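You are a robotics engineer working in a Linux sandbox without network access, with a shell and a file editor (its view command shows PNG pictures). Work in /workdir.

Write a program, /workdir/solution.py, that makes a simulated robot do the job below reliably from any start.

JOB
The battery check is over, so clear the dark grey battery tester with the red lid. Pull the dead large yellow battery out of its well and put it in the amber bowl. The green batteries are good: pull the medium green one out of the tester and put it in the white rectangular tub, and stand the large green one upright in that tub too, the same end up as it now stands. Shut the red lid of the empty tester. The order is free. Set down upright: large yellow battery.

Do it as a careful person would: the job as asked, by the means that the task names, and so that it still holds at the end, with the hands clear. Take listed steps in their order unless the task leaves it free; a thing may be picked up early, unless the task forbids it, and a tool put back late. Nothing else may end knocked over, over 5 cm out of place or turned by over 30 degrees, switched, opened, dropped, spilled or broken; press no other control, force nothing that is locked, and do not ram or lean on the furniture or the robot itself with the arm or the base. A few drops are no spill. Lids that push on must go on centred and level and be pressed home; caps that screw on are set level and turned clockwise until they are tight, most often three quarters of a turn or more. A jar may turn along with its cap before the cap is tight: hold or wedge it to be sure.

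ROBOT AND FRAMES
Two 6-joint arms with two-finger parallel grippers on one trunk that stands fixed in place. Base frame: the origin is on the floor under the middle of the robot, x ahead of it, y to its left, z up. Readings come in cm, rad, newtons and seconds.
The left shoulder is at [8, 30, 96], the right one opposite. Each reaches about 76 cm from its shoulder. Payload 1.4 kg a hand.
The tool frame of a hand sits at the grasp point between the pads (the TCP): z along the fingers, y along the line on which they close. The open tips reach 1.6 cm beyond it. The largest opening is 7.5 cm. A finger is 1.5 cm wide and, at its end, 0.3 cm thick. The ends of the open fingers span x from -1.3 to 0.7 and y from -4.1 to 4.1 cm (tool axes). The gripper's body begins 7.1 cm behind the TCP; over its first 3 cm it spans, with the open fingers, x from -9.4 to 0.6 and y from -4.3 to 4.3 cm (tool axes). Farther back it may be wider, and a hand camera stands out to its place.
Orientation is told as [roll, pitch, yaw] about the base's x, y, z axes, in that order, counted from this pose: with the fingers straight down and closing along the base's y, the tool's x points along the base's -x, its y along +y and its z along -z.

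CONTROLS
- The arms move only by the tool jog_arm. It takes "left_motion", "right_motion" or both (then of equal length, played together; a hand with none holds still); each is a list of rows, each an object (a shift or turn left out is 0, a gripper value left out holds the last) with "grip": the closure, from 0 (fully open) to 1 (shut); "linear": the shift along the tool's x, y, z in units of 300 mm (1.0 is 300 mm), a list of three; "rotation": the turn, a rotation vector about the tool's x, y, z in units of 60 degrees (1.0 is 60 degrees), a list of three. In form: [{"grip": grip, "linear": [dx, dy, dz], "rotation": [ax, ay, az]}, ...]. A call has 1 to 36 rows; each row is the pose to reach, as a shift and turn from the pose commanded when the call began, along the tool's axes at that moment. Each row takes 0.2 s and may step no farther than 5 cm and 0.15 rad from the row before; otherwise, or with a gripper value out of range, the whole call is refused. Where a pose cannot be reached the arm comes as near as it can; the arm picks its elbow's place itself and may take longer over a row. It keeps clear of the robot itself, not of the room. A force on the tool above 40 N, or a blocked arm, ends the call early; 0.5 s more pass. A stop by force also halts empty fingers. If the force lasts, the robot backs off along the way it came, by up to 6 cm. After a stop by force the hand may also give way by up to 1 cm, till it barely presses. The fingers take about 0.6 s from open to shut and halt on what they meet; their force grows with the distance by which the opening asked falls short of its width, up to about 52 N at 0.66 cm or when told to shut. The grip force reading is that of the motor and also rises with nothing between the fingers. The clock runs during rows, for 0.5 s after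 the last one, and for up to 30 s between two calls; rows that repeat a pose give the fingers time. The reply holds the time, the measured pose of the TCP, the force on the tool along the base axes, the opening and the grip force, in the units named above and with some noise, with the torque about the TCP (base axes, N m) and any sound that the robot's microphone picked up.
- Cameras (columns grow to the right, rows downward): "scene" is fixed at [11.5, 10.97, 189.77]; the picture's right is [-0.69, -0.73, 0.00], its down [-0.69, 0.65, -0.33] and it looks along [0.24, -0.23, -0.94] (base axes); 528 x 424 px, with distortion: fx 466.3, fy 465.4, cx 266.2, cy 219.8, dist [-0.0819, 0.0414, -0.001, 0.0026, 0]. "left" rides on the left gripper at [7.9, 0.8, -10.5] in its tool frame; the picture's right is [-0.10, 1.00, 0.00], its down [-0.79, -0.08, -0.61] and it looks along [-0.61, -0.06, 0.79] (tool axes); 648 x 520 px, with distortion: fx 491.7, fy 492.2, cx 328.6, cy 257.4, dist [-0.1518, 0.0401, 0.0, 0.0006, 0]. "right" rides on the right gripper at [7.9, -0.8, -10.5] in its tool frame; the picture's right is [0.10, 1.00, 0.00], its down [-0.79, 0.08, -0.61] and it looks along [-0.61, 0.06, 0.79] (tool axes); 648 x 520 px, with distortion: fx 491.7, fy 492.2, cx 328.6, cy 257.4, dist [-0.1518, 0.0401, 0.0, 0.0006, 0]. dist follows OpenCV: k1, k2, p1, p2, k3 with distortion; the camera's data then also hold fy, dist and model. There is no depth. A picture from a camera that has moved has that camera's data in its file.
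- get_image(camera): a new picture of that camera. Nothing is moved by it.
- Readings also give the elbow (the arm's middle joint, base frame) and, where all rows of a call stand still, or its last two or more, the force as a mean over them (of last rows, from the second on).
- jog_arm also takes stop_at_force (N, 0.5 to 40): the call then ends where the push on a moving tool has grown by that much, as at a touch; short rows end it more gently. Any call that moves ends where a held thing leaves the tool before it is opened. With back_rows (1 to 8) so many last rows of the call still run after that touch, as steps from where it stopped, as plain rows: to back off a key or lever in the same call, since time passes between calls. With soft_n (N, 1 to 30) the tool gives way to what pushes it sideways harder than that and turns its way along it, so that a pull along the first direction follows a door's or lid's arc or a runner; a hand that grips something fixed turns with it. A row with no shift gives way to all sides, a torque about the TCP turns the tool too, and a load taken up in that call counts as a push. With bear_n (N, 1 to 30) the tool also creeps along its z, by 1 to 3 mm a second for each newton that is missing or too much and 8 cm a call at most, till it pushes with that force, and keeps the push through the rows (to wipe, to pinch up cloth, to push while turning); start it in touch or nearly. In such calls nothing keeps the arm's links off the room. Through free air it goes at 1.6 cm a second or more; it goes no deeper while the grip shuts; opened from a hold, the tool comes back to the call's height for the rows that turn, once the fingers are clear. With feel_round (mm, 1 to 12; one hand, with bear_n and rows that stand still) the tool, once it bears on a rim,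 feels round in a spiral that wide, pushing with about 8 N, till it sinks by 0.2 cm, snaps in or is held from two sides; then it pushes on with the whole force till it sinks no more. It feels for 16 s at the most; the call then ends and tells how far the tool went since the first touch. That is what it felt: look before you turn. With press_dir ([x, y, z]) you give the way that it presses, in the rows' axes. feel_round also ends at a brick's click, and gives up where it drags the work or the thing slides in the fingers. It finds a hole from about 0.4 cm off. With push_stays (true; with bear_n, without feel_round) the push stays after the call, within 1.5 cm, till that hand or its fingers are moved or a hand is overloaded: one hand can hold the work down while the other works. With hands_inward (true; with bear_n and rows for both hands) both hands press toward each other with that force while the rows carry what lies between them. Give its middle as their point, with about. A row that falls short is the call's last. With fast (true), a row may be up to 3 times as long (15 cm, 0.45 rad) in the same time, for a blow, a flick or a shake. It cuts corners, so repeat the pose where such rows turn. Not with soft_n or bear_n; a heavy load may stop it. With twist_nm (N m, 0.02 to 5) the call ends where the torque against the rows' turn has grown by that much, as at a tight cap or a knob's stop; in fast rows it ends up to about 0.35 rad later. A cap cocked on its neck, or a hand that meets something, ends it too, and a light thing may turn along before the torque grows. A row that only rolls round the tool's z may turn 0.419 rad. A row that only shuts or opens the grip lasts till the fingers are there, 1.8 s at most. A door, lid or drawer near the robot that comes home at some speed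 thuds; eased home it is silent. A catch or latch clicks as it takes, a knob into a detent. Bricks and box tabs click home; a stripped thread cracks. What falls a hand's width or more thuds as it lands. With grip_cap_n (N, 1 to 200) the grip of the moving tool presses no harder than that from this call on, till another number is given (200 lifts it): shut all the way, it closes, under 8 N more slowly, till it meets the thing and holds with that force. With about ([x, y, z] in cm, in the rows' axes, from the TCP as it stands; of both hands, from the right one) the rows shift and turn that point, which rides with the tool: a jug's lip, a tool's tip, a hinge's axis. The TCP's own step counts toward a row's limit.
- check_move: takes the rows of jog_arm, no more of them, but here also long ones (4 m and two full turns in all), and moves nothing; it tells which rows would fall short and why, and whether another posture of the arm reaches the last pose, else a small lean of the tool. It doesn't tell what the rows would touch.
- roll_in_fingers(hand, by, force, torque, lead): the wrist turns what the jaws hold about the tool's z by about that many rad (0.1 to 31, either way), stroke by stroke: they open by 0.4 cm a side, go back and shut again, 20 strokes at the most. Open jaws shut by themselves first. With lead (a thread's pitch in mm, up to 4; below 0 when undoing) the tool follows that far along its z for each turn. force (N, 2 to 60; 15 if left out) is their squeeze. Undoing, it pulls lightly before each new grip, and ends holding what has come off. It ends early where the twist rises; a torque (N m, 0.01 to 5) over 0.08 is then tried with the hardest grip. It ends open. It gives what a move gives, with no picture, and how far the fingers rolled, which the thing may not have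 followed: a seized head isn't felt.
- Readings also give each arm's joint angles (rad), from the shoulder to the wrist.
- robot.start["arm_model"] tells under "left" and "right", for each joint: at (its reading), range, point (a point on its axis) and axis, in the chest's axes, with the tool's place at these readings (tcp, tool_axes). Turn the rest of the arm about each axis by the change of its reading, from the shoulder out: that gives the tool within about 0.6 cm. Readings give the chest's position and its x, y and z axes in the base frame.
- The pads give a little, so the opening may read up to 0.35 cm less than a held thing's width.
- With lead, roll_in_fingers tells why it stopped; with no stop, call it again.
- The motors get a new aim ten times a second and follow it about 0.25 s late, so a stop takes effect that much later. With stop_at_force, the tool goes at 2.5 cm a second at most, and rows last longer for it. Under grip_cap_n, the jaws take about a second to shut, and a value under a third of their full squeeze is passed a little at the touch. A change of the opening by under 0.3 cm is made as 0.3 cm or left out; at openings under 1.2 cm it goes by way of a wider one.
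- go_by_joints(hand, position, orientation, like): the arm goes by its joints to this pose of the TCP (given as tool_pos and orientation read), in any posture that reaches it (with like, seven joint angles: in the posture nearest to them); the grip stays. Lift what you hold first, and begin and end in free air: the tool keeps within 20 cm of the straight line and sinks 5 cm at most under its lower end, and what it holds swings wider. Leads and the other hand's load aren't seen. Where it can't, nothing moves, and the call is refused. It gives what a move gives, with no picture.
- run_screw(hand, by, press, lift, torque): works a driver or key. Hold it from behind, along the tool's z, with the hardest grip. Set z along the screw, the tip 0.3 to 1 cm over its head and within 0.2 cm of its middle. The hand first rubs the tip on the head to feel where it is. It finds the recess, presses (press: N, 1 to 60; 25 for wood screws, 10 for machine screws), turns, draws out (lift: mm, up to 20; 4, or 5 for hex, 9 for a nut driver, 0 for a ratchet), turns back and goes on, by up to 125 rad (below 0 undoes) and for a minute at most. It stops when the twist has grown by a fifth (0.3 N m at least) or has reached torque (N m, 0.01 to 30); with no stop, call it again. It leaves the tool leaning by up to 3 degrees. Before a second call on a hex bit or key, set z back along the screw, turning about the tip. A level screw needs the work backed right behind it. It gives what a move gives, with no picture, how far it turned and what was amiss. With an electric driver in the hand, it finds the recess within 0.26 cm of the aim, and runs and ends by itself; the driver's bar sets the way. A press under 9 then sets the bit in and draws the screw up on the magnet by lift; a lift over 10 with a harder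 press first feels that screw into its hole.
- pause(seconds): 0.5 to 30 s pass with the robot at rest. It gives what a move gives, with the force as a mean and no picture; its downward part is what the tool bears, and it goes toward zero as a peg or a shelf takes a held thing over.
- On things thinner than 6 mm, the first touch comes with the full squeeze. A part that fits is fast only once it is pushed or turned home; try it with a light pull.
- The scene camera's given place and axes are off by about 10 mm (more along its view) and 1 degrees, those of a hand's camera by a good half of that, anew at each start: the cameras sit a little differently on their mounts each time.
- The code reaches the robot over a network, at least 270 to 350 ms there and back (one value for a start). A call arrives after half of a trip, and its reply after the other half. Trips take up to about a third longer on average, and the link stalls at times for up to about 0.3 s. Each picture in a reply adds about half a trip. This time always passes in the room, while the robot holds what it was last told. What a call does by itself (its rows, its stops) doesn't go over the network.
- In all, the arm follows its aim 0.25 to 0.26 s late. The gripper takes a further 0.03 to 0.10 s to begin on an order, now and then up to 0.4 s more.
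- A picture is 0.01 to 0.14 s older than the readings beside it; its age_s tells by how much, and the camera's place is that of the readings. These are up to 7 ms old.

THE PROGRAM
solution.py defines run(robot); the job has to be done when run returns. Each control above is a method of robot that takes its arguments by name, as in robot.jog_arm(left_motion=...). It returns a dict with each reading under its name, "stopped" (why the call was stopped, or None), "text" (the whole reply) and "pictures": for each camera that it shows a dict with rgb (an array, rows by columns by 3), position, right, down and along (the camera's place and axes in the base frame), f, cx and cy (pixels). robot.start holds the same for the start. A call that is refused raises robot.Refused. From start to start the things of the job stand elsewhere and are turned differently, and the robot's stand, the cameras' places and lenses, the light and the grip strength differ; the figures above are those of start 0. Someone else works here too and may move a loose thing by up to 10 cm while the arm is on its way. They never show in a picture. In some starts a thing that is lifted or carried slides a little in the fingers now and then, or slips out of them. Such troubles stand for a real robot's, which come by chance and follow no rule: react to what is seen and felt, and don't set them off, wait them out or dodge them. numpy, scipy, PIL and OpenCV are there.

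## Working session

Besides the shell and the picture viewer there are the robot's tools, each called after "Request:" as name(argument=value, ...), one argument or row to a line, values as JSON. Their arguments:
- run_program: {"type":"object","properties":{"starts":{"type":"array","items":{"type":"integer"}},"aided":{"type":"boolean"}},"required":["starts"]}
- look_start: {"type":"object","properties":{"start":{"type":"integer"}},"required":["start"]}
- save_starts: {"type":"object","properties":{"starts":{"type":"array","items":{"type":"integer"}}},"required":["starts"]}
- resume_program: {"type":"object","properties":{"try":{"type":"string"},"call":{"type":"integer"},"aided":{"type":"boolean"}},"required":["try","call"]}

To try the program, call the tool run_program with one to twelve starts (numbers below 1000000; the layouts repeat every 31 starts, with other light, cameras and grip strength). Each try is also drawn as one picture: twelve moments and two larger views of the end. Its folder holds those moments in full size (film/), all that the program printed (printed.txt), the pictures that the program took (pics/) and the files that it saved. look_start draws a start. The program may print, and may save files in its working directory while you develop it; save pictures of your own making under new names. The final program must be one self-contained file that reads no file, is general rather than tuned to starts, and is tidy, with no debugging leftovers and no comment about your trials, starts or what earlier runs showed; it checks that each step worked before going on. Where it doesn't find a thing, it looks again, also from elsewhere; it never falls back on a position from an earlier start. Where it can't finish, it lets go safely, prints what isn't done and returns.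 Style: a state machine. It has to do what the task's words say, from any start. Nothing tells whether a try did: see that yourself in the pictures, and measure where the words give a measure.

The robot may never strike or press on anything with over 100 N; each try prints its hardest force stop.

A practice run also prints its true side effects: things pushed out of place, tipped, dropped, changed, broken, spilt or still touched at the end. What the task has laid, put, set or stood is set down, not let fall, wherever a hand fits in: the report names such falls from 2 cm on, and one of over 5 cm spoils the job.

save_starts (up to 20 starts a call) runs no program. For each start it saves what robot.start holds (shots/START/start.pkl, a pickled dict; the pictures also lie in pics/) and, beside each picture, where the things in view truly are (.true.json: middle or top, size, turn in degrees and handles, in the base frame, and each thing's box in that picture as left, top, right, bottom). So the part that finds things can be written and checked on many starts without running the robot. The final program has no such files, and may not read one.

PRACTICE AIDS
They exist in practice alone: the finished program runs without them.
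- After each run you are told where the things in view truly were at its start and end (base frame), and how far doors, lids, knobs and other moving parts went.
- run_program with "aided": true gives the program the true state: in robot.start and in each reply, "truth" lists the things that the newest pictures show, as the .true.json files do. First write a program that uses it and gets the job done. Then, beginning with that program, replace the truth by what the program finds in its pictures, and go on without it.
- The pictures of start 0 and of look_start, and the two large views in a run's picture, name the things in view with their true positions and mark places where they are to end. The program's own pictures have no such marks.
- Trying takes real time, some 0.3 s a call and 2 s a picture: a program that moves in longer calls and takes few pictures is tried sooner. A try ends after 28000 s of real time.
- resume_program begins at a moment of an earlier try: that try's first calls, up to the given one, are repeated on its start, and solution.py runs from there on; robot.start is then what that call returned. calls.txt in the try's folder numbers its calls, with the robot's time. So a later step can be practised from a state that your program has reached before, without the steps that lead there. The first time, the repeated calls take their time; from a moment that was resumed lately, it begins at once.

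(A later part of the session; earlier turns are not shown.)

Request:
run_program(
  starts=[5,7,2],
  aided=true,
)

```text
start 5: the program ran to its end; ended at 81 s after 81 calls; force stops 0; side effects: none; picture: runs/007_start5/film.png
truly, at the start (base frame, cm): large battery middle [67.0, 8.4, 95.6], turned -90.0 degrees; amber bowl middle [54.7, 30.0, 93.6], turned 12.0 degrees; medium battery middle [67.0, 4.2, 96.2], turned -90.0 degrees; battery tub middle [57.2, -17.0, 93.4], turned 136.0 degrees; large battery middle [50.0, 3.9, 94.4], turned -118.0 degrees; battery tester lid middle [70.4, 5.0, 101.3], turned to 100.0 degrees (shut 0.0, open 100.0); led candle middle [75.6, -22.7, 99.3], turned 60.0 degrees; battery tester middle [66.2, 5.0, 95.0], turned -90.0 degrees; headlamp middle [65.4, -64.4, 95.8], turned -96.0 degrees
truly, at the end (base frame, cm): large battery middle [67.0, 8.4, 95.6], turned -90.0 degrees; amber bowl middle [54.7, 30.0, 93.6], turned 12.0 degrees; medium battery middle [67.0, 4.2, 96.2], turned -90.0 degrees; battery tub middle [57.2, -17.0, 93.4], turned 136.0 degrees; large battery middle [50.0, 3.9, 94.4], turned -118.0 degrees; battery tester lid middle [70.4, 5.0, 101.3], turned to 100.0 degrees (shut 0.0, open 100.0); battery tester middle [66.2, 5.0, 95.0], turned -90.0 degrees; led candle middle [74.1, 42.4, 99.4], turned 10.0 degrees; led candle middle [75.6, -22.7, 99.3], turned 60.0 degrees; headlamp middle [65.4, -64.4, 95.8], turned -96.0 degrees
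truly, parts that move: battery tester lid turns from 0 (shut) to 100 (open) degrees: 100 at the start, 100 to 100 on the way, 100 at the end

start 7: the program ran to its end; ended at 77 s after 80 calls; force stops 0; side effects: none; picture: runs/007_start7/film.png
truly, at the start (base frame, cm): large battery middle [57.0, -1.6, 95.6], turned -90.0 degrees; amber bowl middle [46.0, 17.2, 93.6], turned 164.0 degrees; medium battery middle [57.0, -5.8, 96.2], turned -90.0 degrees; battery tub middle [48.2, -32.5, 93.4], turned 180.0 degrees; large battery middle [37.7, -15.0, 94.4], turned -17.0 degrees; battery tester lid middle [60.4, -5.0, 101.3], turned to 100.0 degrees (shut 0.0, open 100.0); led candle middle [64.1, 32.4, 99.4], turned 10.0 degrees; headlamp head middle [51.0, -73.9, 95.0], turned to 0.0 degrees (shut 0.0, open 60.0); headlamp switch middle [51.7, -74.0, 98.2], slid to -0.0 (shut 0.0, open 0.2); led candle middle [65.6, -32.7, 99.3], turned 60.0 degrees; headlamp middle [55.4, -74.4, 95.8], turned -96.0 degrees; battery tester middle [56.2, -5.0, 95.0], turned -90.0 degrees
truly, at the end (base frame, cm): large battery middle [57.0, -1.6, 95.6], turned -90.0 degrees; amber bowl middle [46.0, 17.2, 93.6], turned 164.0 degrees; medium battery middle [57.0, -5.8, 96.2], turned -90.0 degrees; battery tub middle [48.2, -32.5, 93.4], turned 180.0 degrees; large battery middle [37.7, -15.0, 94.4], turned -17.0 degrees; battery tester lid middle [60.4, -5.0, 101.3], turned to 100.0 degrees (shut 0.0, open 100.0); battery tester middle [56.2, -5.0, 95.0], turned -90.0 degrees; led candle middle [65.6, -32.7, 99.3], turned 60.0 degrees; headlamp head middle [51.0, -73.9, 95.0], turned to 0.0 degrees (shut 0.0, open 60.0); headlamp switch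 middle [51.7, -74.0, 98.2], slid to -0.0 (shut 0.0, open 0.2); headlamp middle [55.4, -74.4, 95.8], turned -96.0 degrees
truly, parts that move: battery tester lid turns from 0 (shut) to 100 (open) degrees: 100 at the start, 100 to 100 on the way, 100 at the end; headlamp head turns from 0 (shut) to 60 (open) degrees: 0 at the start, 0 to 0 on the way, 0 at the end; headlamp switch slides from 0 (shut) to 2 (open) mm: -0 at the start, -0 to -0 on the way, -0 at the end

start 2: the program ran to its end; ended at 80 s after 81 calls; force stops 0; side effects: none; picture: runs/007_start2/film.png
truly, at the start (base frame, cm): large battery middle [67.0, 18.4, 95.6], turned -90.0 degrees; amber bowl middle [57.0, 40.9, 93.6], turned -159.0 degrees; medium battery middle [67.0, 14.2, 96.2], turned -90.0 degrees; battery tub middle [58.0, -15.6, 93.4], turned -20.0 degrees; large battery middle [54.0, 14.0, 94.4], turned 87.0 degrees; battery tester lid middle [70.4, 15.0, 101.3], turned to 100.0 degrees (shut 0.0, open 100.0); battery tester middle [66.2, 15.0, 95.0], turned -90.0 degrees; headlamp middle [65.4, -54.4, 95.8], turned -96.0 degrees; led candle middle [75.6, -12.7, 99.3], turned 60.0 degrees; headlamp band middle [69.0, -60.7, 93.1], its own corners [[63.3, -58.0, 91.5], [64.1, -50.4, 91.5], [64.1, -50.4, 94.7], [63.3, -58.0, 94.7]], 18% lying open; led candle middle [74.1, 52.4, 99.4], turned 10.0 degrees; bunch of bananas middle [77.8, -37.6, 107.7], turned -90.0 degrees; led candle middle [74.4, -53.5, 100.6], turned 110.0 degrees; banana stand middle [80.2, -35.8, 106.5], turned -90.0 degrees
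truly, at the end (base frame, cm): large battery middle [67.0, 18.4, 95.6], turned -90.0 degrees; amber bowl middle [57.0, 40.9, 93.6], turned -159.0 degrees; medium battery middle [67.0, 14.2, 96.2], turned -90.0 degrees; battery tub middle [58.0, -15.6, 93.4], turned -20.0 degrees; large battery middle [54.0, 14.0, 94.4], turned 87.0 degrees; battery tester lid middle [70.4, 15.0, 101.3], turned to 100.0 degrees (shut 0.0, open 100.0); battery tester middle [66.2, 15.0, 95.0], turned -90.0 degrees; led candle middle [74.1, 52.4, 99.4], turned 10.0 degrees; led candle middle [75.6, -12.7, 99.3], turned 60.0 degrees; headlamp middle [65.4, -54.4, 95.8], turned -96.0 degrees; headlamp band middle [69.0, -60.7, 93.1], its own corners [[63.3, -58.0, 91.5], [64.1, -50.4, 91.5], [64.1, -50.4, 94.7], [63.3, -58.0, 94.7]], 18% lying open; bunch of bananas middle [77.8, -37.6, 107.7], turned -90.0 degrees; led candle middle [74.4, -53.5, 100.6], turned 110.0 degrees; banana stand middle [80.2, -35.8, 106.5], turned -90.0 degrees
truly, parts that move: battery tester lid turns from 0 (shut) to 100 (open) degrees: 100 at the start, 100 to 100 on the way, 100 at the end
```

```bash
cd /workdir; ls; ls dev runs; wc -l dev/*.py; cat dev/base.py
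```

```text
dev
hm.py
mont.py
pics
runs
shots
solution.py
start0
summ.py
v
zoom.py
dev:
base.py
data.py
e1.py
e2.py
e3.py
e4.py
e5.py
edge.py
fing.py
kin.py
mount.pkl
ov.py
reach.py
t1.py
tmodel.py

runs:
002_start1
003_start1
004_start1
005_start1
006_start0
006_start13
006_start14
006_start16
006_start2
006_start5
006_start7
006_start9
007_start2
007_start5
007_start7
  102 dev/base.py
   16 dev/data.py
   20 dev/e1.py
   18 dev/e2.py
   18 dev/e3.py
   49 dev/e4.py
   13 dev/e5.py
   24 dev/edge.py
   56 dev/fing.py
   36 dev/kin.py
   28 dev/ov.py
    9 dev/reach.py
   10 dev/t1.py
  139 dev/tmodel.py
  538 total
import numpy as np, pickle, time, os, sys
from scipy.spatial.transform import Rotation as Rot
R0=np.diag([-1.,1.,-1.])
D=np.radians
UP=np.array([0,0,1.])
def rot(v): return Rot.from_rotvec(v).as_matrix()
def rv(R): return Rot.from_matrix(R).as_rotvec()
def rpy2R(o): return Rot.from_euler('xyz',o).as_matrix()@R0
def R2rpy(R): return Rot.from_matrix(R@R0).as_euler('xyz')
def toolR(yaw,tilt): return rpy2R([0,-D(tilt),D(yaw)])
def unit(v): return v/np.linalg.norm(v)
def wrap(a): return (a+np.pi)%(2*np.pi)-np.pi
class Kin:
    def __init__(s,m,chest):
        idx=[i for i in range(7) if np.linalg.norm(m['axis'][i])>0.5]
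        s.idx=idx
        s.at=np.array(m['at'])[idx]; s.rng=np.array(m['range'])[idx]
        s.pt=np.array(m['point'])[idx]+chest; s.ax=np.array(m['axis'])[idx]; s.ax/=np.linalg.norm(s.ax,axis=1)[:,None]
        s.p0=np.array(m['tcp'])+chest; s.R0=Rot.from_matrix(np.array(m['tool_axes']).T).as_matrix()
        a5=s.ax[4]; W=s.pt[4]+a5*((s.pt[5]-s.pt[4])@a5)
        s.w=s.R0.T@(W-s.p0); s.base=s.pt[0]
        s.out=np.linalg.norm((s.pt[1]-s.base)[:2]); s.h=s.pt[1][2]
        s.l=[np.linalg.norm(s.pt[2]-s.pt[1]),np.linalg.norm(s.pt[3]-s.pt[2]),np.linalg.norm(W-s.pt[3])]
        s.a0=s.angles(s.p0,s.R0)[0]
        s.sg=np.ones(6)
        for i in range(6):
            q=s.at.copy(); q[i]+=0.01
            s.sg[i]=np.sign(wrap(s.angles(*s.fk(q)[:2])[0]-s.a0)[i])
    def angles(s,p,R):
        W=p+R@s.w; d=W-s.base; az=np.arctan2(d[1],d[0])
        u=np.array([np.cos(az),np.sin(az),0]); n=np.array([-u[1],u[0],0]); z=R[:,2]
        f3=np.arctan2(z[2],z@u); beta=np.arcsin(np.clip(z@n,-1,1))
        r=np.hypot(d[0],d[1])-s.out-s.l[2]*np.cos(f3); h=W[2]-s.h-s.l[2]*np.sin(f3)
        dist=np.hypot(r,h); a,b=s.l[:2]
        bend=np.arccos(np.clip((dist**2-a*a-b*b)/(2*a*b),-1,1))
        f1=np.arctan2(h,r)+np.arctan2(b*np.sin(bend),a+b*np.cos(bend))
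        a5=-np.sin(f3)*u+np.cos(f3)*UP
        roll=np.arctan2(a5@R[:,1],-a5@R[:,0])
        return np.array([az,f1,bend,f3-f1+bend,beta,roll]),a+b-dist
    def ik(s,p,R):
        a,slack=s.angles(np.asarray(p,float),R)
        q=s.at+s.sg*wrap(a-s.a0)
        return q,min((q-s.rng[:,0]).min(),(s.rng[:,1]-q).min()),slack
    def ok(s,p,R):
        q,m,sl=s.ik(p,R); return m>0.02 and sl>0.1
    def fk(s,q):
        R=np.eye(3);t=np.zeros(3);P=[];A=[]
        for i in range(6):
            P.append(R@s.pt[i]+t);A.append(R@s.ax[i])
            Q=rot(s.ax[i]*(q[i]-s.at[i])); t=t+R@(s.pt[i]-Q@s.pt[i]); R=R@Q
        return R@s.p0+t,R@s.R0,np.array(P),np.array(A)
LOG=[];MOV=[]
class Hand:
    def __init__(s,robot,name):
        s.r=robot;s.n=name;s.last=robot.start
        s.k=Kin(ARM[name] if 'arm_model' not in robot.start else robot.start['arm_model'][name],np.array(robot.start['chest position']))
        s.p,s.R=s.meas(); s.g=None
    def meas(s): return np.array(s.last[s.n+'_tool_pos'],float),rpy2R(s.last[s.n+'_orientation'])
    def q(s): return np.array(s.last[s.n+'_joint angles'])[s.k.idx]
    def note(s,tag):
        p,R=s.meas(); L=s.last;n=s.n
        qc=s.k.ik(s.p,s.R)[0]
        MOV.append(dict(hand=n,tag=tag,p=s.p,R=s.R,qc=qc,q=s.q(),last={k:v for k,v in L.items() if k!='pictures'}))
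        extra=[l for l in L['text'].split('\n') if not l.startswith(('left_','right_','chest','clock')) and 'joints allow' not in l]
        print(file=open("moves.txt","a"),*(f"{tag:8s} t={L['clock']:.1f} cmd={np.round(s.p,2)} err={np.round(p-s.p,2)} dq={np.round(1000*(s.q()-qc)).astype(int)} F={L[n+'_ft_force']} M={L[n+'_moment']} w={L[n+'_width']} gf={L[n+'_finger_force']} stop={L["stopped"]}",extra or ""))
    def move(s,p,R=None,grip=None,step=2.5,astep=0.12,tag='move',**kw):
        p=np.array(p,float); R=s.R if R is None else R
        d=s.R.T@(p-s.p); w=rv(s.R.T@R)
        n=int(max(1,np.ceil(np.linalg.norm(d)/step),np.ceil(np.linalg.norm(w)/astep)))
        if n>36:
            s.move((p+s.p)/2,s.R@rot(w/2),grip,step,astep,tag,**kw); return s.move(p,R,grip,step,astep,tag,**kw)
        for k in range(1,n+1):
            if not s.k.ok(s.p+s.R@d*k/n,s.R@rot(w*k/n)): raise RuntimeError(f'unreachable {tag} {p} row {k}/{n} {s.k.ik(s.p+s.R@d*k/n,s.R@rot(w*k/n))}')
        rows=[dict(linear=list(d*k/n/30),rotation=list(w*k/n/D(60))) for k in range(1,n+1)]
        if grip is not None:
            for r in rows: r['grip']=grip
        s.last=s.r.jog_arm(**{s.n+'_motion':rows},**kw); s.p,s.R=p,R
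        s.note(tag); return s.last
    def settle(s,p,R,tol=0.12,n=5):
        for i in range(n):
            pm,Rm=s.meas()
            if np.linalg.norm(pm-p)<tol: break
            s.move(s.p+p-pm,R@Rm.T@s.R,tag='settle')
    def pic(s,cam=None,tag=''):
        r=s.r.get_image(camera=cam or s.n)
        LOG.append(dict(tag=tag,cam=cam or s.n,reply=r,last={k:v for k,v in s.last.items() if k!='pictures'}))
        return r
def dump():
    pickle.dump((LOG,MOV),open('log.pkl','wb'))
def thing(robot,name,i=0):
    return [t for t in robot.start['truth'] if t['name']==name][i]
def gr(w): return 1-w/7.5
def jmove(H,p,R,grip=None,tag='jmove'):
    q0=H.k.ik(H.p,H.R)[0]; q1=H.k.ik(p,R)[0]
    assert H.k.ok(p,R),(p,H.k.ik(p,R))
    n=int(min(36,max(2,np.linalg.norm(p-H.p)/2.5,np.abs(q1-q0).max()/0.07,np.linalg.norm(rv(R@H.R.T))/0.08)))
    rows=[]
    for k in range(1,n+1):
        pp,RR=H.k.fk(q0+(q1-q0)*k/n)[:2] if k<n else (p,R)
        rows.append(dict(linear=list(H.R.T@(pp-H.p)/30),rotation=list(rv(H.R.T@RR)/D(60))))
        if grip is not None: rows[-1]['grip']=grip
    H.last=H.r.jog_arm(**{H.n+'_motion':rows}); H.p,H.R=np.array(p,float),R; H.note(tag)
```

```bash
cd /workdir; cat dev/e5.py dev/edge.py dev/fing.py dev/tmodel.py dev/data.py dev/ov.py
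```

```text
def run(robot):
  try:
    piv=np.array(thing(robot,'battery tester lid')['pivot'])
    H=Hand(robot,'left')
    if H.p[2]<98: H.move([H.p[0],H.p[1],98.5])
    jmove(H,np.array([32,36,112.]),toolR(0,35))
    B=piv+[-3,3.4,-1.6]; d=B-H.k.base; yaw=np.degrees(np.arctan2(d[1],d[0])); a=np.array([np.cos(D(yaw)),np.sin(D(yaw)),0])
    R=toolR(yaw,45)
    jmove(H,B-14*a+[0,0,8],R); H.move(B-9*a+[0,0,2.5],R); H.pic(tag='j0')
    for j,st in((0,.008),(4,.012),(5,.014),(3,.015),(1,.015)):
        for k in ([2,2,-1,-1,-1,-1,-2,-2,2,2] if j in(0,4,5) else [-2,-1,2,1]):
            q=H.k.ik(H.p,H.R)[0]; q[j]+=k*st; p,R=H.k.fk(q)[:2]; H.move(p,R,step=0.3,astep=0.01); H.pic(tag='j%d'%(j+1))
  finally: dump()
from data import *
from scipy.optimize import least_squares
from scipy.ndimage import map_coordinates
def pix(pic,C):
    x=C[...,0]/C[...,2]; y=C[...,1]/C[...,2]
    k1,k2,p1,p2,k3=pic['dist']; r2=np.minimum(x*x+y*y,1.5); f=1+k1*r2+k2*r2*r2+k3*r2**3
    return np.stack([pic['cx']+pic['f']*(x*f+2*p1*x*y+p2*(r2+2*x*x)),pic['cy']+pic['fy']*(y*f+p1*(r2+2*y*y)+2*p2*x*y)],-1)
def camR(pic): return Rot.from_matrix(np.c_[pic['right'],pic['down'],pic['along']]).as_matrix()
def nominal(h):
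    s=1 if h=='left' else -1
    al=unit(np.array([-0.6095,-0.0602*s,0.7905])); r=np.array([-0.0985*s,0.995,0]); r=unit(r-al*(r@al))
    return np.array([7.92,0.78*s,-10.48]),np.c_[r,np.cross(al,r),al]
def samp(F,u): return map_coordinates(F,[u[...,1],u[...,0]],order=1,mode='nearest')
def search(F,u,n,L,signed=True,sig=None):
    s=np.arange(-L-1,L+1.01,0.5)
    v=samp(F,u[:,None]+s[None,:,None]*n[:,None])
    g=(v[:,:-4]-v[:,4:]); s=s[2:-2]
    if not signed: g=np.abs(g)
    k=np.clip(np.argmax(g*np.exp(-0.5*(s/(sig or L))**2),1),1,len(s)-2); i=np.arange(len(u))
    a,b,c=g[i,k-1],g[i,k],g[i,k+1]
    off=np.clip(0.5*(a-c)/np.minimum(a-2*b+c,-1e-9),-1,1)
    return s[k]+0.5*off,b
def inimg(pic,u,m=3):
    h,w=pic['rgb'].shape[:2]; return (u[:,0]>m)&(u[:,0]<w-m)&(u[:,1]>m)&(u[:,1]<h-m)
from edge import *
# polyline round the finger as seen: far inner edge, tip, near outer edge.  (x, thickness, z)
def verts(m): return np.array([[m[0],0,-5.0],[m[1],0,m[2]],[m[3],0,1.6],[m[3],m[4],1.6],[m[5],m[6],m[7]],[m[8],m[9],-5.5]])
m0=np.array([-4.2,-0.75,1.55,0.6,0.28,0.6,0.65,-1.3,0.6,2.2])
NS=[16,3,2,8,12]
def pts(m,w):
    V=verts(m);P=[];T=[];S=[]
    for s in(-1,1):
        W=V*[1,s,1]+[0,s*w/2,0]
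        for i,n in enumerate(NS):
            t=(np.arange(n)+.5)/n
            P.append(W[i]+t[:,None]*(W[i+1]-W[i]));T.append(np.tile(unit(W[i+1]-W[i])*s,(n,1)))
    return np.vstack(P),np.vstack(T)
def cam(h,x):
    p,R=nominal(h); return p+x[:3],rot(x[3:])@R
def proj(e,P,x):
    p,R=cam(e['cam'],x); return pix(e['pic'],(P-p)@R)
def normals(e,P,T,x):
    u=proj(e,P,x); t=proj(e,P+0.05*T,x)-u; t/=np.linalg.norm(t,axis=1)[:,None]
    return u,np.c_[t[:,1],-t[:,0]]
groups={}
for e in entries():
    if e['cam']!='scene' and e['w']>4 and (e['tag'] in('survey','far','green')):
        e['F']=-cv2.GaussianBlur(np.log(e['pic']['rgb'].mean(2)+8).astype(np.float32),(0,0),1.0)
        groups.setdefault((e['run'],e['cam']),[]).append(e)
X={}
g=np.arange(-2,2.01,0.2); grid=np.stack(np.meshgrid(g,g,g),-1).reshape(-1,3)
for k,es in groups.items():
    sc=-0.5*(grid**2).sum(1)/0.6**2*0.3
    for e in es[:2]:
        P,T=pts(m0,e['w']); u,n=normals(e,P,T,np.zeros(6)); p,R=nominal(e['cam'])
        U=pix(e['pic'],(P[None]-p-grid[:,None])@R)
        sc+=np.clip(samp(e['F'],U-5*n)-samp(e['F'],U+5*n),-.2,.6).sum(1)
    X[k]=np.r_[grid[sc.argmax()],0,0,0]
m=m0.copy(); K=list(groups)
for L in (14,10,6,4,3):
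    obs=[]
    for j,k in enumerate(K):
        for e in groups[k]:
            P,T=pts(m,e['w']); u,n=normals(e,P,T,X[k]); d,s=search(e['F'],u,n,L)
            obs.append((j,e,u+d[:,None]*n,n,np.clip(s/0.3,0,1)*inimg(e['pic'],u)))
    def res(z):
        r=[((proj(e,pts(z[:10],e['w'])[0],z[10+6*j:16+6*j])-t)*n).sum(1)*w for j,e,t,n,w in obs]
        r=np.concatenate(r); c=L/4; r=np.sign(r)*c*np.sqrt(np.log1p((r/c)**2))*0.7
        return np.r_[r,(z[10:].reshape(-1,6)/[.6,.6,.6,.0105,.0105,.0105]).ravel(),(z[:10]-m0)/1.0]
    z=least_squares(res,np.r_[m,np.concatenate([X[k] for k in K])],max_nfev=6,x_scale=np.r_[np.ones(10),np.tile([1,1,1,.05,.05,.05],len(K))]).x
    m=z[:10]; X={k:z[10+6*j:16+6*j] for j,k in enumerate(K)}
    print(L,np.round(m,2),np.std(res(z)))
for k in K: print(k,np.round(X[k][:3],2),np.round(np.degrees(X[k][3:]),2))
pickle.dump((m,X),open('mount.pkl','wb'))
ims=[]
for k in K[:6]:
    e=groups[k][1]; im=(255*(e['pic']['rgb']/255.)**0.6).astype(np.uint8)
    for u in proj(e,pts(m,e['w'])[0],X[k]): cv2.circle(im,tuple((u*16).astype(int)),20,(255,0,0),-1,cv2.LINE_AA,4)
    ims.append(im[150:,50:600])
mosaic(ims,3)
from edge import *
FM,MOUNT=pickle.load(open('/workdir/dev/mount.pkl','rb'))
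def finger_mask(pic,pc,Rc,w,grow=3):
    m=np.zeros(pic['rgb'].shape[:2],np.uint8)
    V=np.array([[-5.26,0,-5],[-.66,0,1.6],[.63,0,1.6],[.63,.27,1.6],[.66,.74,-1.11],[.68,2.55,-5.5],[.68,2.6,-7.5],[.68,0,-7.5]])
    for s in(-1,1):
        W=V*[1,s,1]+[0,s*w/2,0]
        P=np.vstack([np.linspace(a,b,6) for a,b in zip(W,np.roll(W,-1,0))])
        cv2.fillPoly(m,[pix(pic,(P-pc)@Rc).astype(np.int32)],1)
        cv2.fillPoly(m,[pix(pic,(np.array([W[0],W[1],W[2],W[7]])-pc)@Rc).astype(np.int32)],1)
    P=np.vstack([np.linspace([.6,-6,-5.9],[.6,6,-5.9],9),np.linspace([.6,6,-10],[.6,-6,-10],9)])
    cv2.fillPoly(m,[pix(pic,(P-pc)@Rc).astype(np.int32)],1)
    return cv2.dilate(m,np.ones((2*grow+1,)*2,np.uint8))>0
def feats(rgb):
    f=cv2.GaussianBlur(rgb.astype(np.float32),(0,0),0.9); r,g,b=f[...,0],f[...,1],f[...,2]
    s=lambda v,a,c: np.clip((v-a)/(c-a),0,1)
    mx=f.max(2)+12
    red=s((r-g)/mx-0.6*np.abs(g-b)/mx,0.1,0.36)
    yel=s((np.minimum(r,g)-b)/mx-0.8*np.maximum(np.abs(r-g)/mx-0.2,0),0.15,0.5)
    grn=s((g-r)/mx-1.5*np.maximum(b-g,0)/mx,0.03,0.28)
    lum=np.log(f.mean(2)+8)/1.2
    return dict(red=red,yellow=yel,green=grn,dark=-lum,pale=lum)
class Box:
    def __init__(s,lo,hi,cls,R=np.eye(3),o=np.zeros(3)): s.lo=np.array(lo,float);s.hi=np.array(hi,float);s.cls=cls;s.R=R;s.o=o
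    def hit(s,c,d):
        c=(c-s.o)@s.R; d=d@s.R; d=np.where(np.abs(d)<1e-9,1e-9,d)
        a,b=(s.lo-c)/d,(s.hi-c)/d; t0=np.minimum(a,b).max(1); t1=np.maximum(a,b).min(1)
        return np.where(t0<=t1,t0,np.inf)
    def edges(s,c,N=None):
        c=(c-s.o)@s.R;P=[];T=[];B=np.array([s.lo,s.hi])
        for i in range(3):
            j,k=(i+1)%3,(i+2)%3
            n=int((N or s).hi[i]/0.4-(N or s).lo[i]/0.4-1)
            if n<1: continue
            for a in(0,1):
                for b in(0,1):
                    p=np.zeros((n,3));p[:,i]=np.linspace(s.lo[i],s.hi[i],n+2)[1:-1];p[:,j]=B[a,j];p[:,k]=B[b,k]
                    P.append(p);T.append(np.tile(np.eye(3)[i],(n,1)))
        return np.vstack(P)@s.R.T+s.o,np.vstack(T)@s.R.T
class Cyl:
    def __init__(s,xy,r,z0,z1,cls): s.xy=np.array(xy,float);s.r=r;s.z0=z0;s.z1=z1;s.cls=cls
    def hit(s,c,d):
        o=c[:2]-s.xy; a=(d[:,:2]**2).sum(1); b=d[:,:2]@o; q=b*b-a*(o@o-s.r**2); sq=np.sqrt(np.maximum(q,0))
        dz=np.where(np.abs(d[:,2])<1e-9,1e-9,d[:,2]); za,zb=(s.z0-c[2])/dz,(s.z1-c[2])/dz
        t0=np.maximum((-b-sq)/a,np.minimum(za,zb)); t1=np.minimum((-b+sq)/a,np.maximum(za,zb))
        return np.where((q>0)&(t0<=t1),t0,np.inf)
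    def edges(s,c,N=None):
        o=c[:2]-s.xy; a0=np.arctan2(o[1],o[0]); da=np.arccos(min(1,s.r/np.linalg.norm(o)))
        n=max(2,int(((N or s).z1-(N or s).z0)/0.2)); z=np.linspace(s.z0,s.z1,n+2)[1:-1]
        P=[np.c_[np.tile(s.xy+s.r*np.array([np.cos(a),np.sin(a)]),(n,1)),z] for a in(a0-da,a0+da)];T=[np.tile(UP,(2*n,1))]
        a=a0+np.linspace(0,2*np.pi,32,endpoint=False)
        for z in(s.z0,s.z1):
            P.append(np.c_[s.xy[0]+s.r*np.cos(a),s.xy[1]+s.r*np.sin(a),0*a+z]);T.append(np.c_[-np.sin(a),np.cos(a),0*a])
        return np.vstack(P),np.vstack(T)
DIM=dict(lw=5.5,l0=0.0,l1=4.6,la=-0.25,lb=0.25,tw=1.3,t1=6.0,ry=1.64,yb=6.1,rg=1.29,gb=6.2,wy=2.7,wg=4.3,ws=4.3,rwy=2.0,rwg=1.65,rws=1.05,ys=-4.2,
         bx0=-8.0,bx1=0.4,bw=6.0,bh=1.2,fx1=-5.7,fh=2.5,pw=3.0,dx0=-7.6,dx1=-6.1,dy0=-5.3,dy1=1.4,xb=-3.0,yy=3.4,yg=-0.8)
def tester(d,ang=100):
    class A:pass
    m=A();m.__dict__.update(d)
    Rl=rot([0,D(ang),0]);o=np.array([0,0,7.7])
    return [Box([-m.l1,-m.lw,m.la],[-m.l0,m.lw,m.lb],'red',Rl,o),Box([-m.t1,-m.tw,m.la],[-m.l1+.1,m.tw,m.lb],'red',Rl,o),
      Cyl([m.xb,m.yy],m.ry,1.2,m.yb,'yellow'),Cyl([m.xb,m.yy],m.ry,m.yb,7.2,'cap'),Cyl([m.xb,m.yg],m.rg,2.3,m.gb,'green'),Cyl([m.xb,m.yg],m.rg,m.gb,7.2,'cap'),
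      Cyl([m.xb,m.yy],m.rwy,1,m.wy,'dark'),Cyl([m.xb,m.yg],m.rwg,1,m.wg,'dark'),Cyl([m.xb,m.ys],m.rws,1,m.ws,'dark'),
      Box([m.bx0,-m.bw,0],[m.bx1,m.bw,m.bh],'dark'),Box([m.bx0,-m.bw,1],[m.fx1,m.bw,m.fh],'dark'),Box([-.4,-m.pw,1],[.4,m.pw,7.2],'dark'),
      Box([m.dx0,m.dy0,m.fh],[m.dx1,m.dy1,m.fh+.02],'pale')]
CL=['red','yellow','green','pale','dark','cap','none']
def classes(parts,c,P):
    t=np.array([p.hit(c,P-c) for p in parts]); k=t.argmin(0)
    return np.where(np.isfinite(t.min(0)),np.array([CL.index(p.cls) for p in parts])[k],6),k
def outline(parts,c):
    E=[p.edges(c) for p in parts]; P=np.vstack([e[0] for e in E]);T=np.vstack([e[1] for e in E]); own=np.concatenate([[i]*len(e[0]) for i,e in enumerate(E)])
    N=np.cross(T,P-c);N/=np.linalg.norm(N,axis=1)[:,None]+1e-9
    (a,ka),(b,kb)=classes(parts,c,P+0.01*N),classes(parts,c,P-0.01*N)
    keep=(a!=b)&((ka==own)|(kb==own))&(np.minimum(a,b)<5)&~((np.minimum(a,b)==4)&(np.maximum(a,b)==5))
    N=N*np.where(a<b,-1,1)[:,None]
    return P,N,np.minimum(a,b),keep
def setup(e):
    x=MOUNT[(e['run'],e['cam'])]; pn,Rn=nominal(e['cam']); pic=e['pic']
    Rt=camR(pic)@Rn.T; pt=pic['position']-Rt@pn
    pm,Rm=pn+x[:3],rot(x[3:])@Rn
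    e.update(pt=pt,Rt=Rt,pc=pt+Rt@pm,Rc=Rt@Rm,hid=finger_mask(pic,pm,Rm,e['w']),F=feats(pic['rgb']))
def pr(e,P,x):
    W=(P-[-3,0,5])@rot(x[3:]).T+[-3,0,5]+e['o']+x[:3]
    return pix(e['pic'],(W-e['pc'])@e['Rc'])
def eye(e,x): return (e['pc']-e['o']-x[:3]-[-3,0,5])@rot(x[3:])+[-3,0,5]
def observe(e,parts,x,L):
    P,N,c,keep=outline(parts,eye(e,x)); u=pr(e,P,x); n=pr(e,P+0.05*N,x)-u; n/=np.linalg.norm(n,axis=1)[:,None]+1e-9
    keep&=inimg(e['pic'],u); ui=np.clip(u.astype(int),0,[647,519]); keep&=~e['hid'][ui[:,1],ui[:,0]]
    d=np.zeros(len(P));s=d.copy()
    for k in range(5):
        i=keep&(c==k)
        if i.any(): d[i],s[i]=search(e['F'][CL[k]],u[i],n[i],L)
    i=np.flatnonzero(keep&(s>0.08))
    return i,(u+d[:,None]*n)[i],n[i],np.clip(s[i]/0.25,0,1)*np.where(c[i]>=3,0.6,1),c[i]
def rob(r,c): return np.sign(r)*c*np.sqrt(np.log1p((r/c)**2))
def fit(e,parts):
    x=np.zeros(6)
    P,N,c,keep=outline(parts,eye(e,x)); u=pr(e,P,x); n=pr(e,P+0.05*N,x)-u; n/=np.linalg.norm(n,axis=1)[:,None]+1e-9
    g=np.arange(-90,91,3.);G=np.stack(np.meshgrid(g,g),-1).reshape(-1,2);sc=0
    for k in range(3):
        i=keep&(c==k);F=cv2.GaussianBlur(e['F'][CL[k]],(0,0),3)
        sc=sc+(samp(F,(u-6*n)[i]+G[:,None])-samp(F,(u+6*n)[i]+G[:,None])).sum(1)
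    x[:3]=e['Rc'][:,:2]@G[sc.argmax()]*np.linalg.norm(e['o']+[-3,0,5]-e['pc'])/490
    for L in(16,12,8,5,4,3):
        i,t,n,w,c=observe(e,parts,x,L); P=outline(parts,eye(e,x))[0][i]
        x=least_squares(lambda x:np.r_[rob(((pr(e,P,x)-t)*n).sum(1),L/4)*w/(L/4),x/[1,1,1,.06,.06,.06]],x,max_nfev=8).x
    return x
def draw(e,parts,x):
    im=(255*(e['pic']['rgb']/255.)**0.7).astype(np.uint8); im[e['hid']]//=2
    P,N,c,keep=outline(parts,eye(e,x))
    for u in pr(e,P[keep],x): cv2.circle(im,tuple((u*16).astype(int)),16,(0,255,255),-1,cv2.LINE_AA,4)
    return im[::-1,::-1]
if __name__=='__main__':
    ES=[e for e in entries() if e['tag'] in('far','near') or e['tag']=='survey' and e['w']>7]
    parts=tester(DIM)
    for e in ES:
        setup(e); piv=[t for t in e['reply']['truth'] if 'lid' in t['name'] and 'tester' in t['name']][0]['pivot']; e['o']=np.array(piv)-[0,0,7.7]
        e['x']=fit(e,parts)
    names=[k for k in DIM if k not in('xb','yy','yg')];d0=np.array([DIM[k] for k in names]);dv=d0.copy()
    for L in(7,5,4,3):
        parts=tester({**DIM,**dict(zip(names,dv))}); obs=[(observe(e,parts,e['x'],L),eye(e,e['x'])) for e in ES]
        for it in range(2):
            def pts(dv,c): return np.vstack([p.edges(c,q)[0] for p,q in zip(tester({**DIM,**dict(zip(names,dv))}),parts)])
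            H=np.eye(len(dv))/0.3**2; g=(dv-d0)/0.3**2; keep=[]
            for e,((i,t,n,w,cc),c) in zip(ES,obs):
                f=lambda P,x:((pr(e,P,x)-t)*n).sum(1)
                P=pts(dv,c)[i]; r=f(P,e['x']); W=w/np.sqrt(1+(r/(L/4))**2)/2
                A=np.array([(f(pts(dv+1e-3*v,c)[i],e['x'])-r)/1e-3 for v in np.eye(len(dv))]).T*W[:,None]
                B=np.array([(f(P,e['x']+1e-4*v)-r)/1e-4 for v in np.eye(6)]).T*W[:,None]; r=r*W
                pri=1/np.array([1,1,1,.06,.06,.06])**2; Bi=np.linalg.inv(B.T@B+np.diag(pri)); gb=B.T@r+pri*e['x']
                H+=A.T@A-A.T@B@Bi@B.T@A; g+=A.T@r-A.T@B@Bi@gb; keep.append((Bi,gb,B.T@A))
            dd=-np.linalg.solve(H,g); dv=dv+dd
            for e,(Bi,gb,BA) in zip(ES,keep): e['x']=e['x']-Bi@(gb+BA@dd)
    DIM.update(zip(names,dv)); print({k:round(float(v),2) for k,v in DIM.items()})
    parts=tester(DIM)
    for e in ES:
        x=e['x']; Rr=rot(x[3:]); tcp=(e['pt']-e['o']-x[:3]-[-3,0,5])@Rr+[-3,0,5]+e['o']
        print(e['run'][4:],e['cam'][0],e['tag'][:4],'true-read',np.round(tcp-e['pt'],2),'rot tool',np.round(np.degrees(e['Rt'].T@-x[3:]),1),'base',np.round(np.degrees(-x[3:]),1))
    mosaic([draw(e,parts,e['x'])[120:520,100:560] for e in ES[1::5]][:12],4)
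from ov import *
import glob
def entries(pattern='006_*'):
    for d in sorted(glob.glob('/workdir/runs/'+pattern)):
        LOG,MOV=pickle.load(open(d+'/log.pkl','rb'))
        for i,e in enumerate(LOG):
            e['run']=os.path.basename(d); e['i']=i; e['pic']=e['reply']['pictures'][e['cam']]
            if e['cam']!='scene':
                h=e['cam'];e['p']=np.array(e['last'][h+'_tool_pos']);e['R']=rpy2R(e['last'][h+'_orientation']);e['w']=e['last'][h+'_width']
            yield e
def mosaic(ims,cols,out='/workdir/v/a.png',scale=1):
    ims=list(ims)
    while len(ims)%cols: ims.append(ims[0]*0)
    M=np.vstack([np.hstack(ims[i:i+cols]) for i in range(0,len(ims),cols)])
    if scale!=1: M=cv2.resize(M,None,fx=scale,fy=scale,interpolation=cv2.INTER_AREA if scale<1 else cv2.INTER_CUBIC)
    cv2.imwrite(out,M[...,::-1])
from base import *
import cv2
def project(pic,P):
    d=np.atleast_2d(P)-pic['position']
    x=d@pic['right']/(d@pic['along']); y=d@pic['down']/(d@pic['along'])
    k1,k2,p1,p2,k3=pic['dist']; r2=x*x+y*y; f=1+k1*r2+k2*r2*r2+k3*r2**3
    return np.c_[pic['cx']+pic['f']*(x*f+2*p1*x*y+p2*(r2+2*x*x)),pic['cy']+pic['fy']*(y*f+p1*(r2+2*y*y)+2*p2*x*y)]
if __name__=='__main__':
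    run=sys.argv[1]
    LOG,MOV=pickle.load(open(run+'/log.pkl','rb'))
    ims=[]
    for e in LOG:
        if e['cam']=='scene': continue
        pic=e['reply']['pictures'][e['cam']]; im=pic['rgb'].copy()
        a=np.linspace(0,6.3,40)
        for t in e['reply']['truth']:
            if t['name'].endswith('battery'):
                for z in t['foot_top_z']:
                    r=t['size'][0]/2
                    P=np.c_[t['centre'][0]+r*np.cos(a),t['centre'][1]+r*np.sin(a),0*a+z]
                    if ((P-pic['position'])@pic['along']).min()>2: cv2.polylines(im,[(project(pic,P)*16).astype(np.int32)],True,(0,255,255),1,cv2.LINE_AA,4)
        h=e['cam'];p=np.array(e['last'][h+'_tool_pos']);R=rpy2R(e['last'][h+'_orientation']);w=e['last'][h+'_width']
        for q in ([0,0,0],[0,w/2,1.6],[0,-w/2,1.6]):
            u=project(pic,p+R@np.array(q))[0]; cv2.circle(im,(int(u[0]),int(u[1])),3,(255,0,255),-1)
        ims.append(im[::-1,::-1])
    while len(ims)%3: ims.append(ims[0]*0)
    M=np.vstack([np.hstack(ims[i:i+3]) for i in range(0,len(ims),3)])
    cv2.imwrite('/workdir/v/a.png',M[...,::-1])
```

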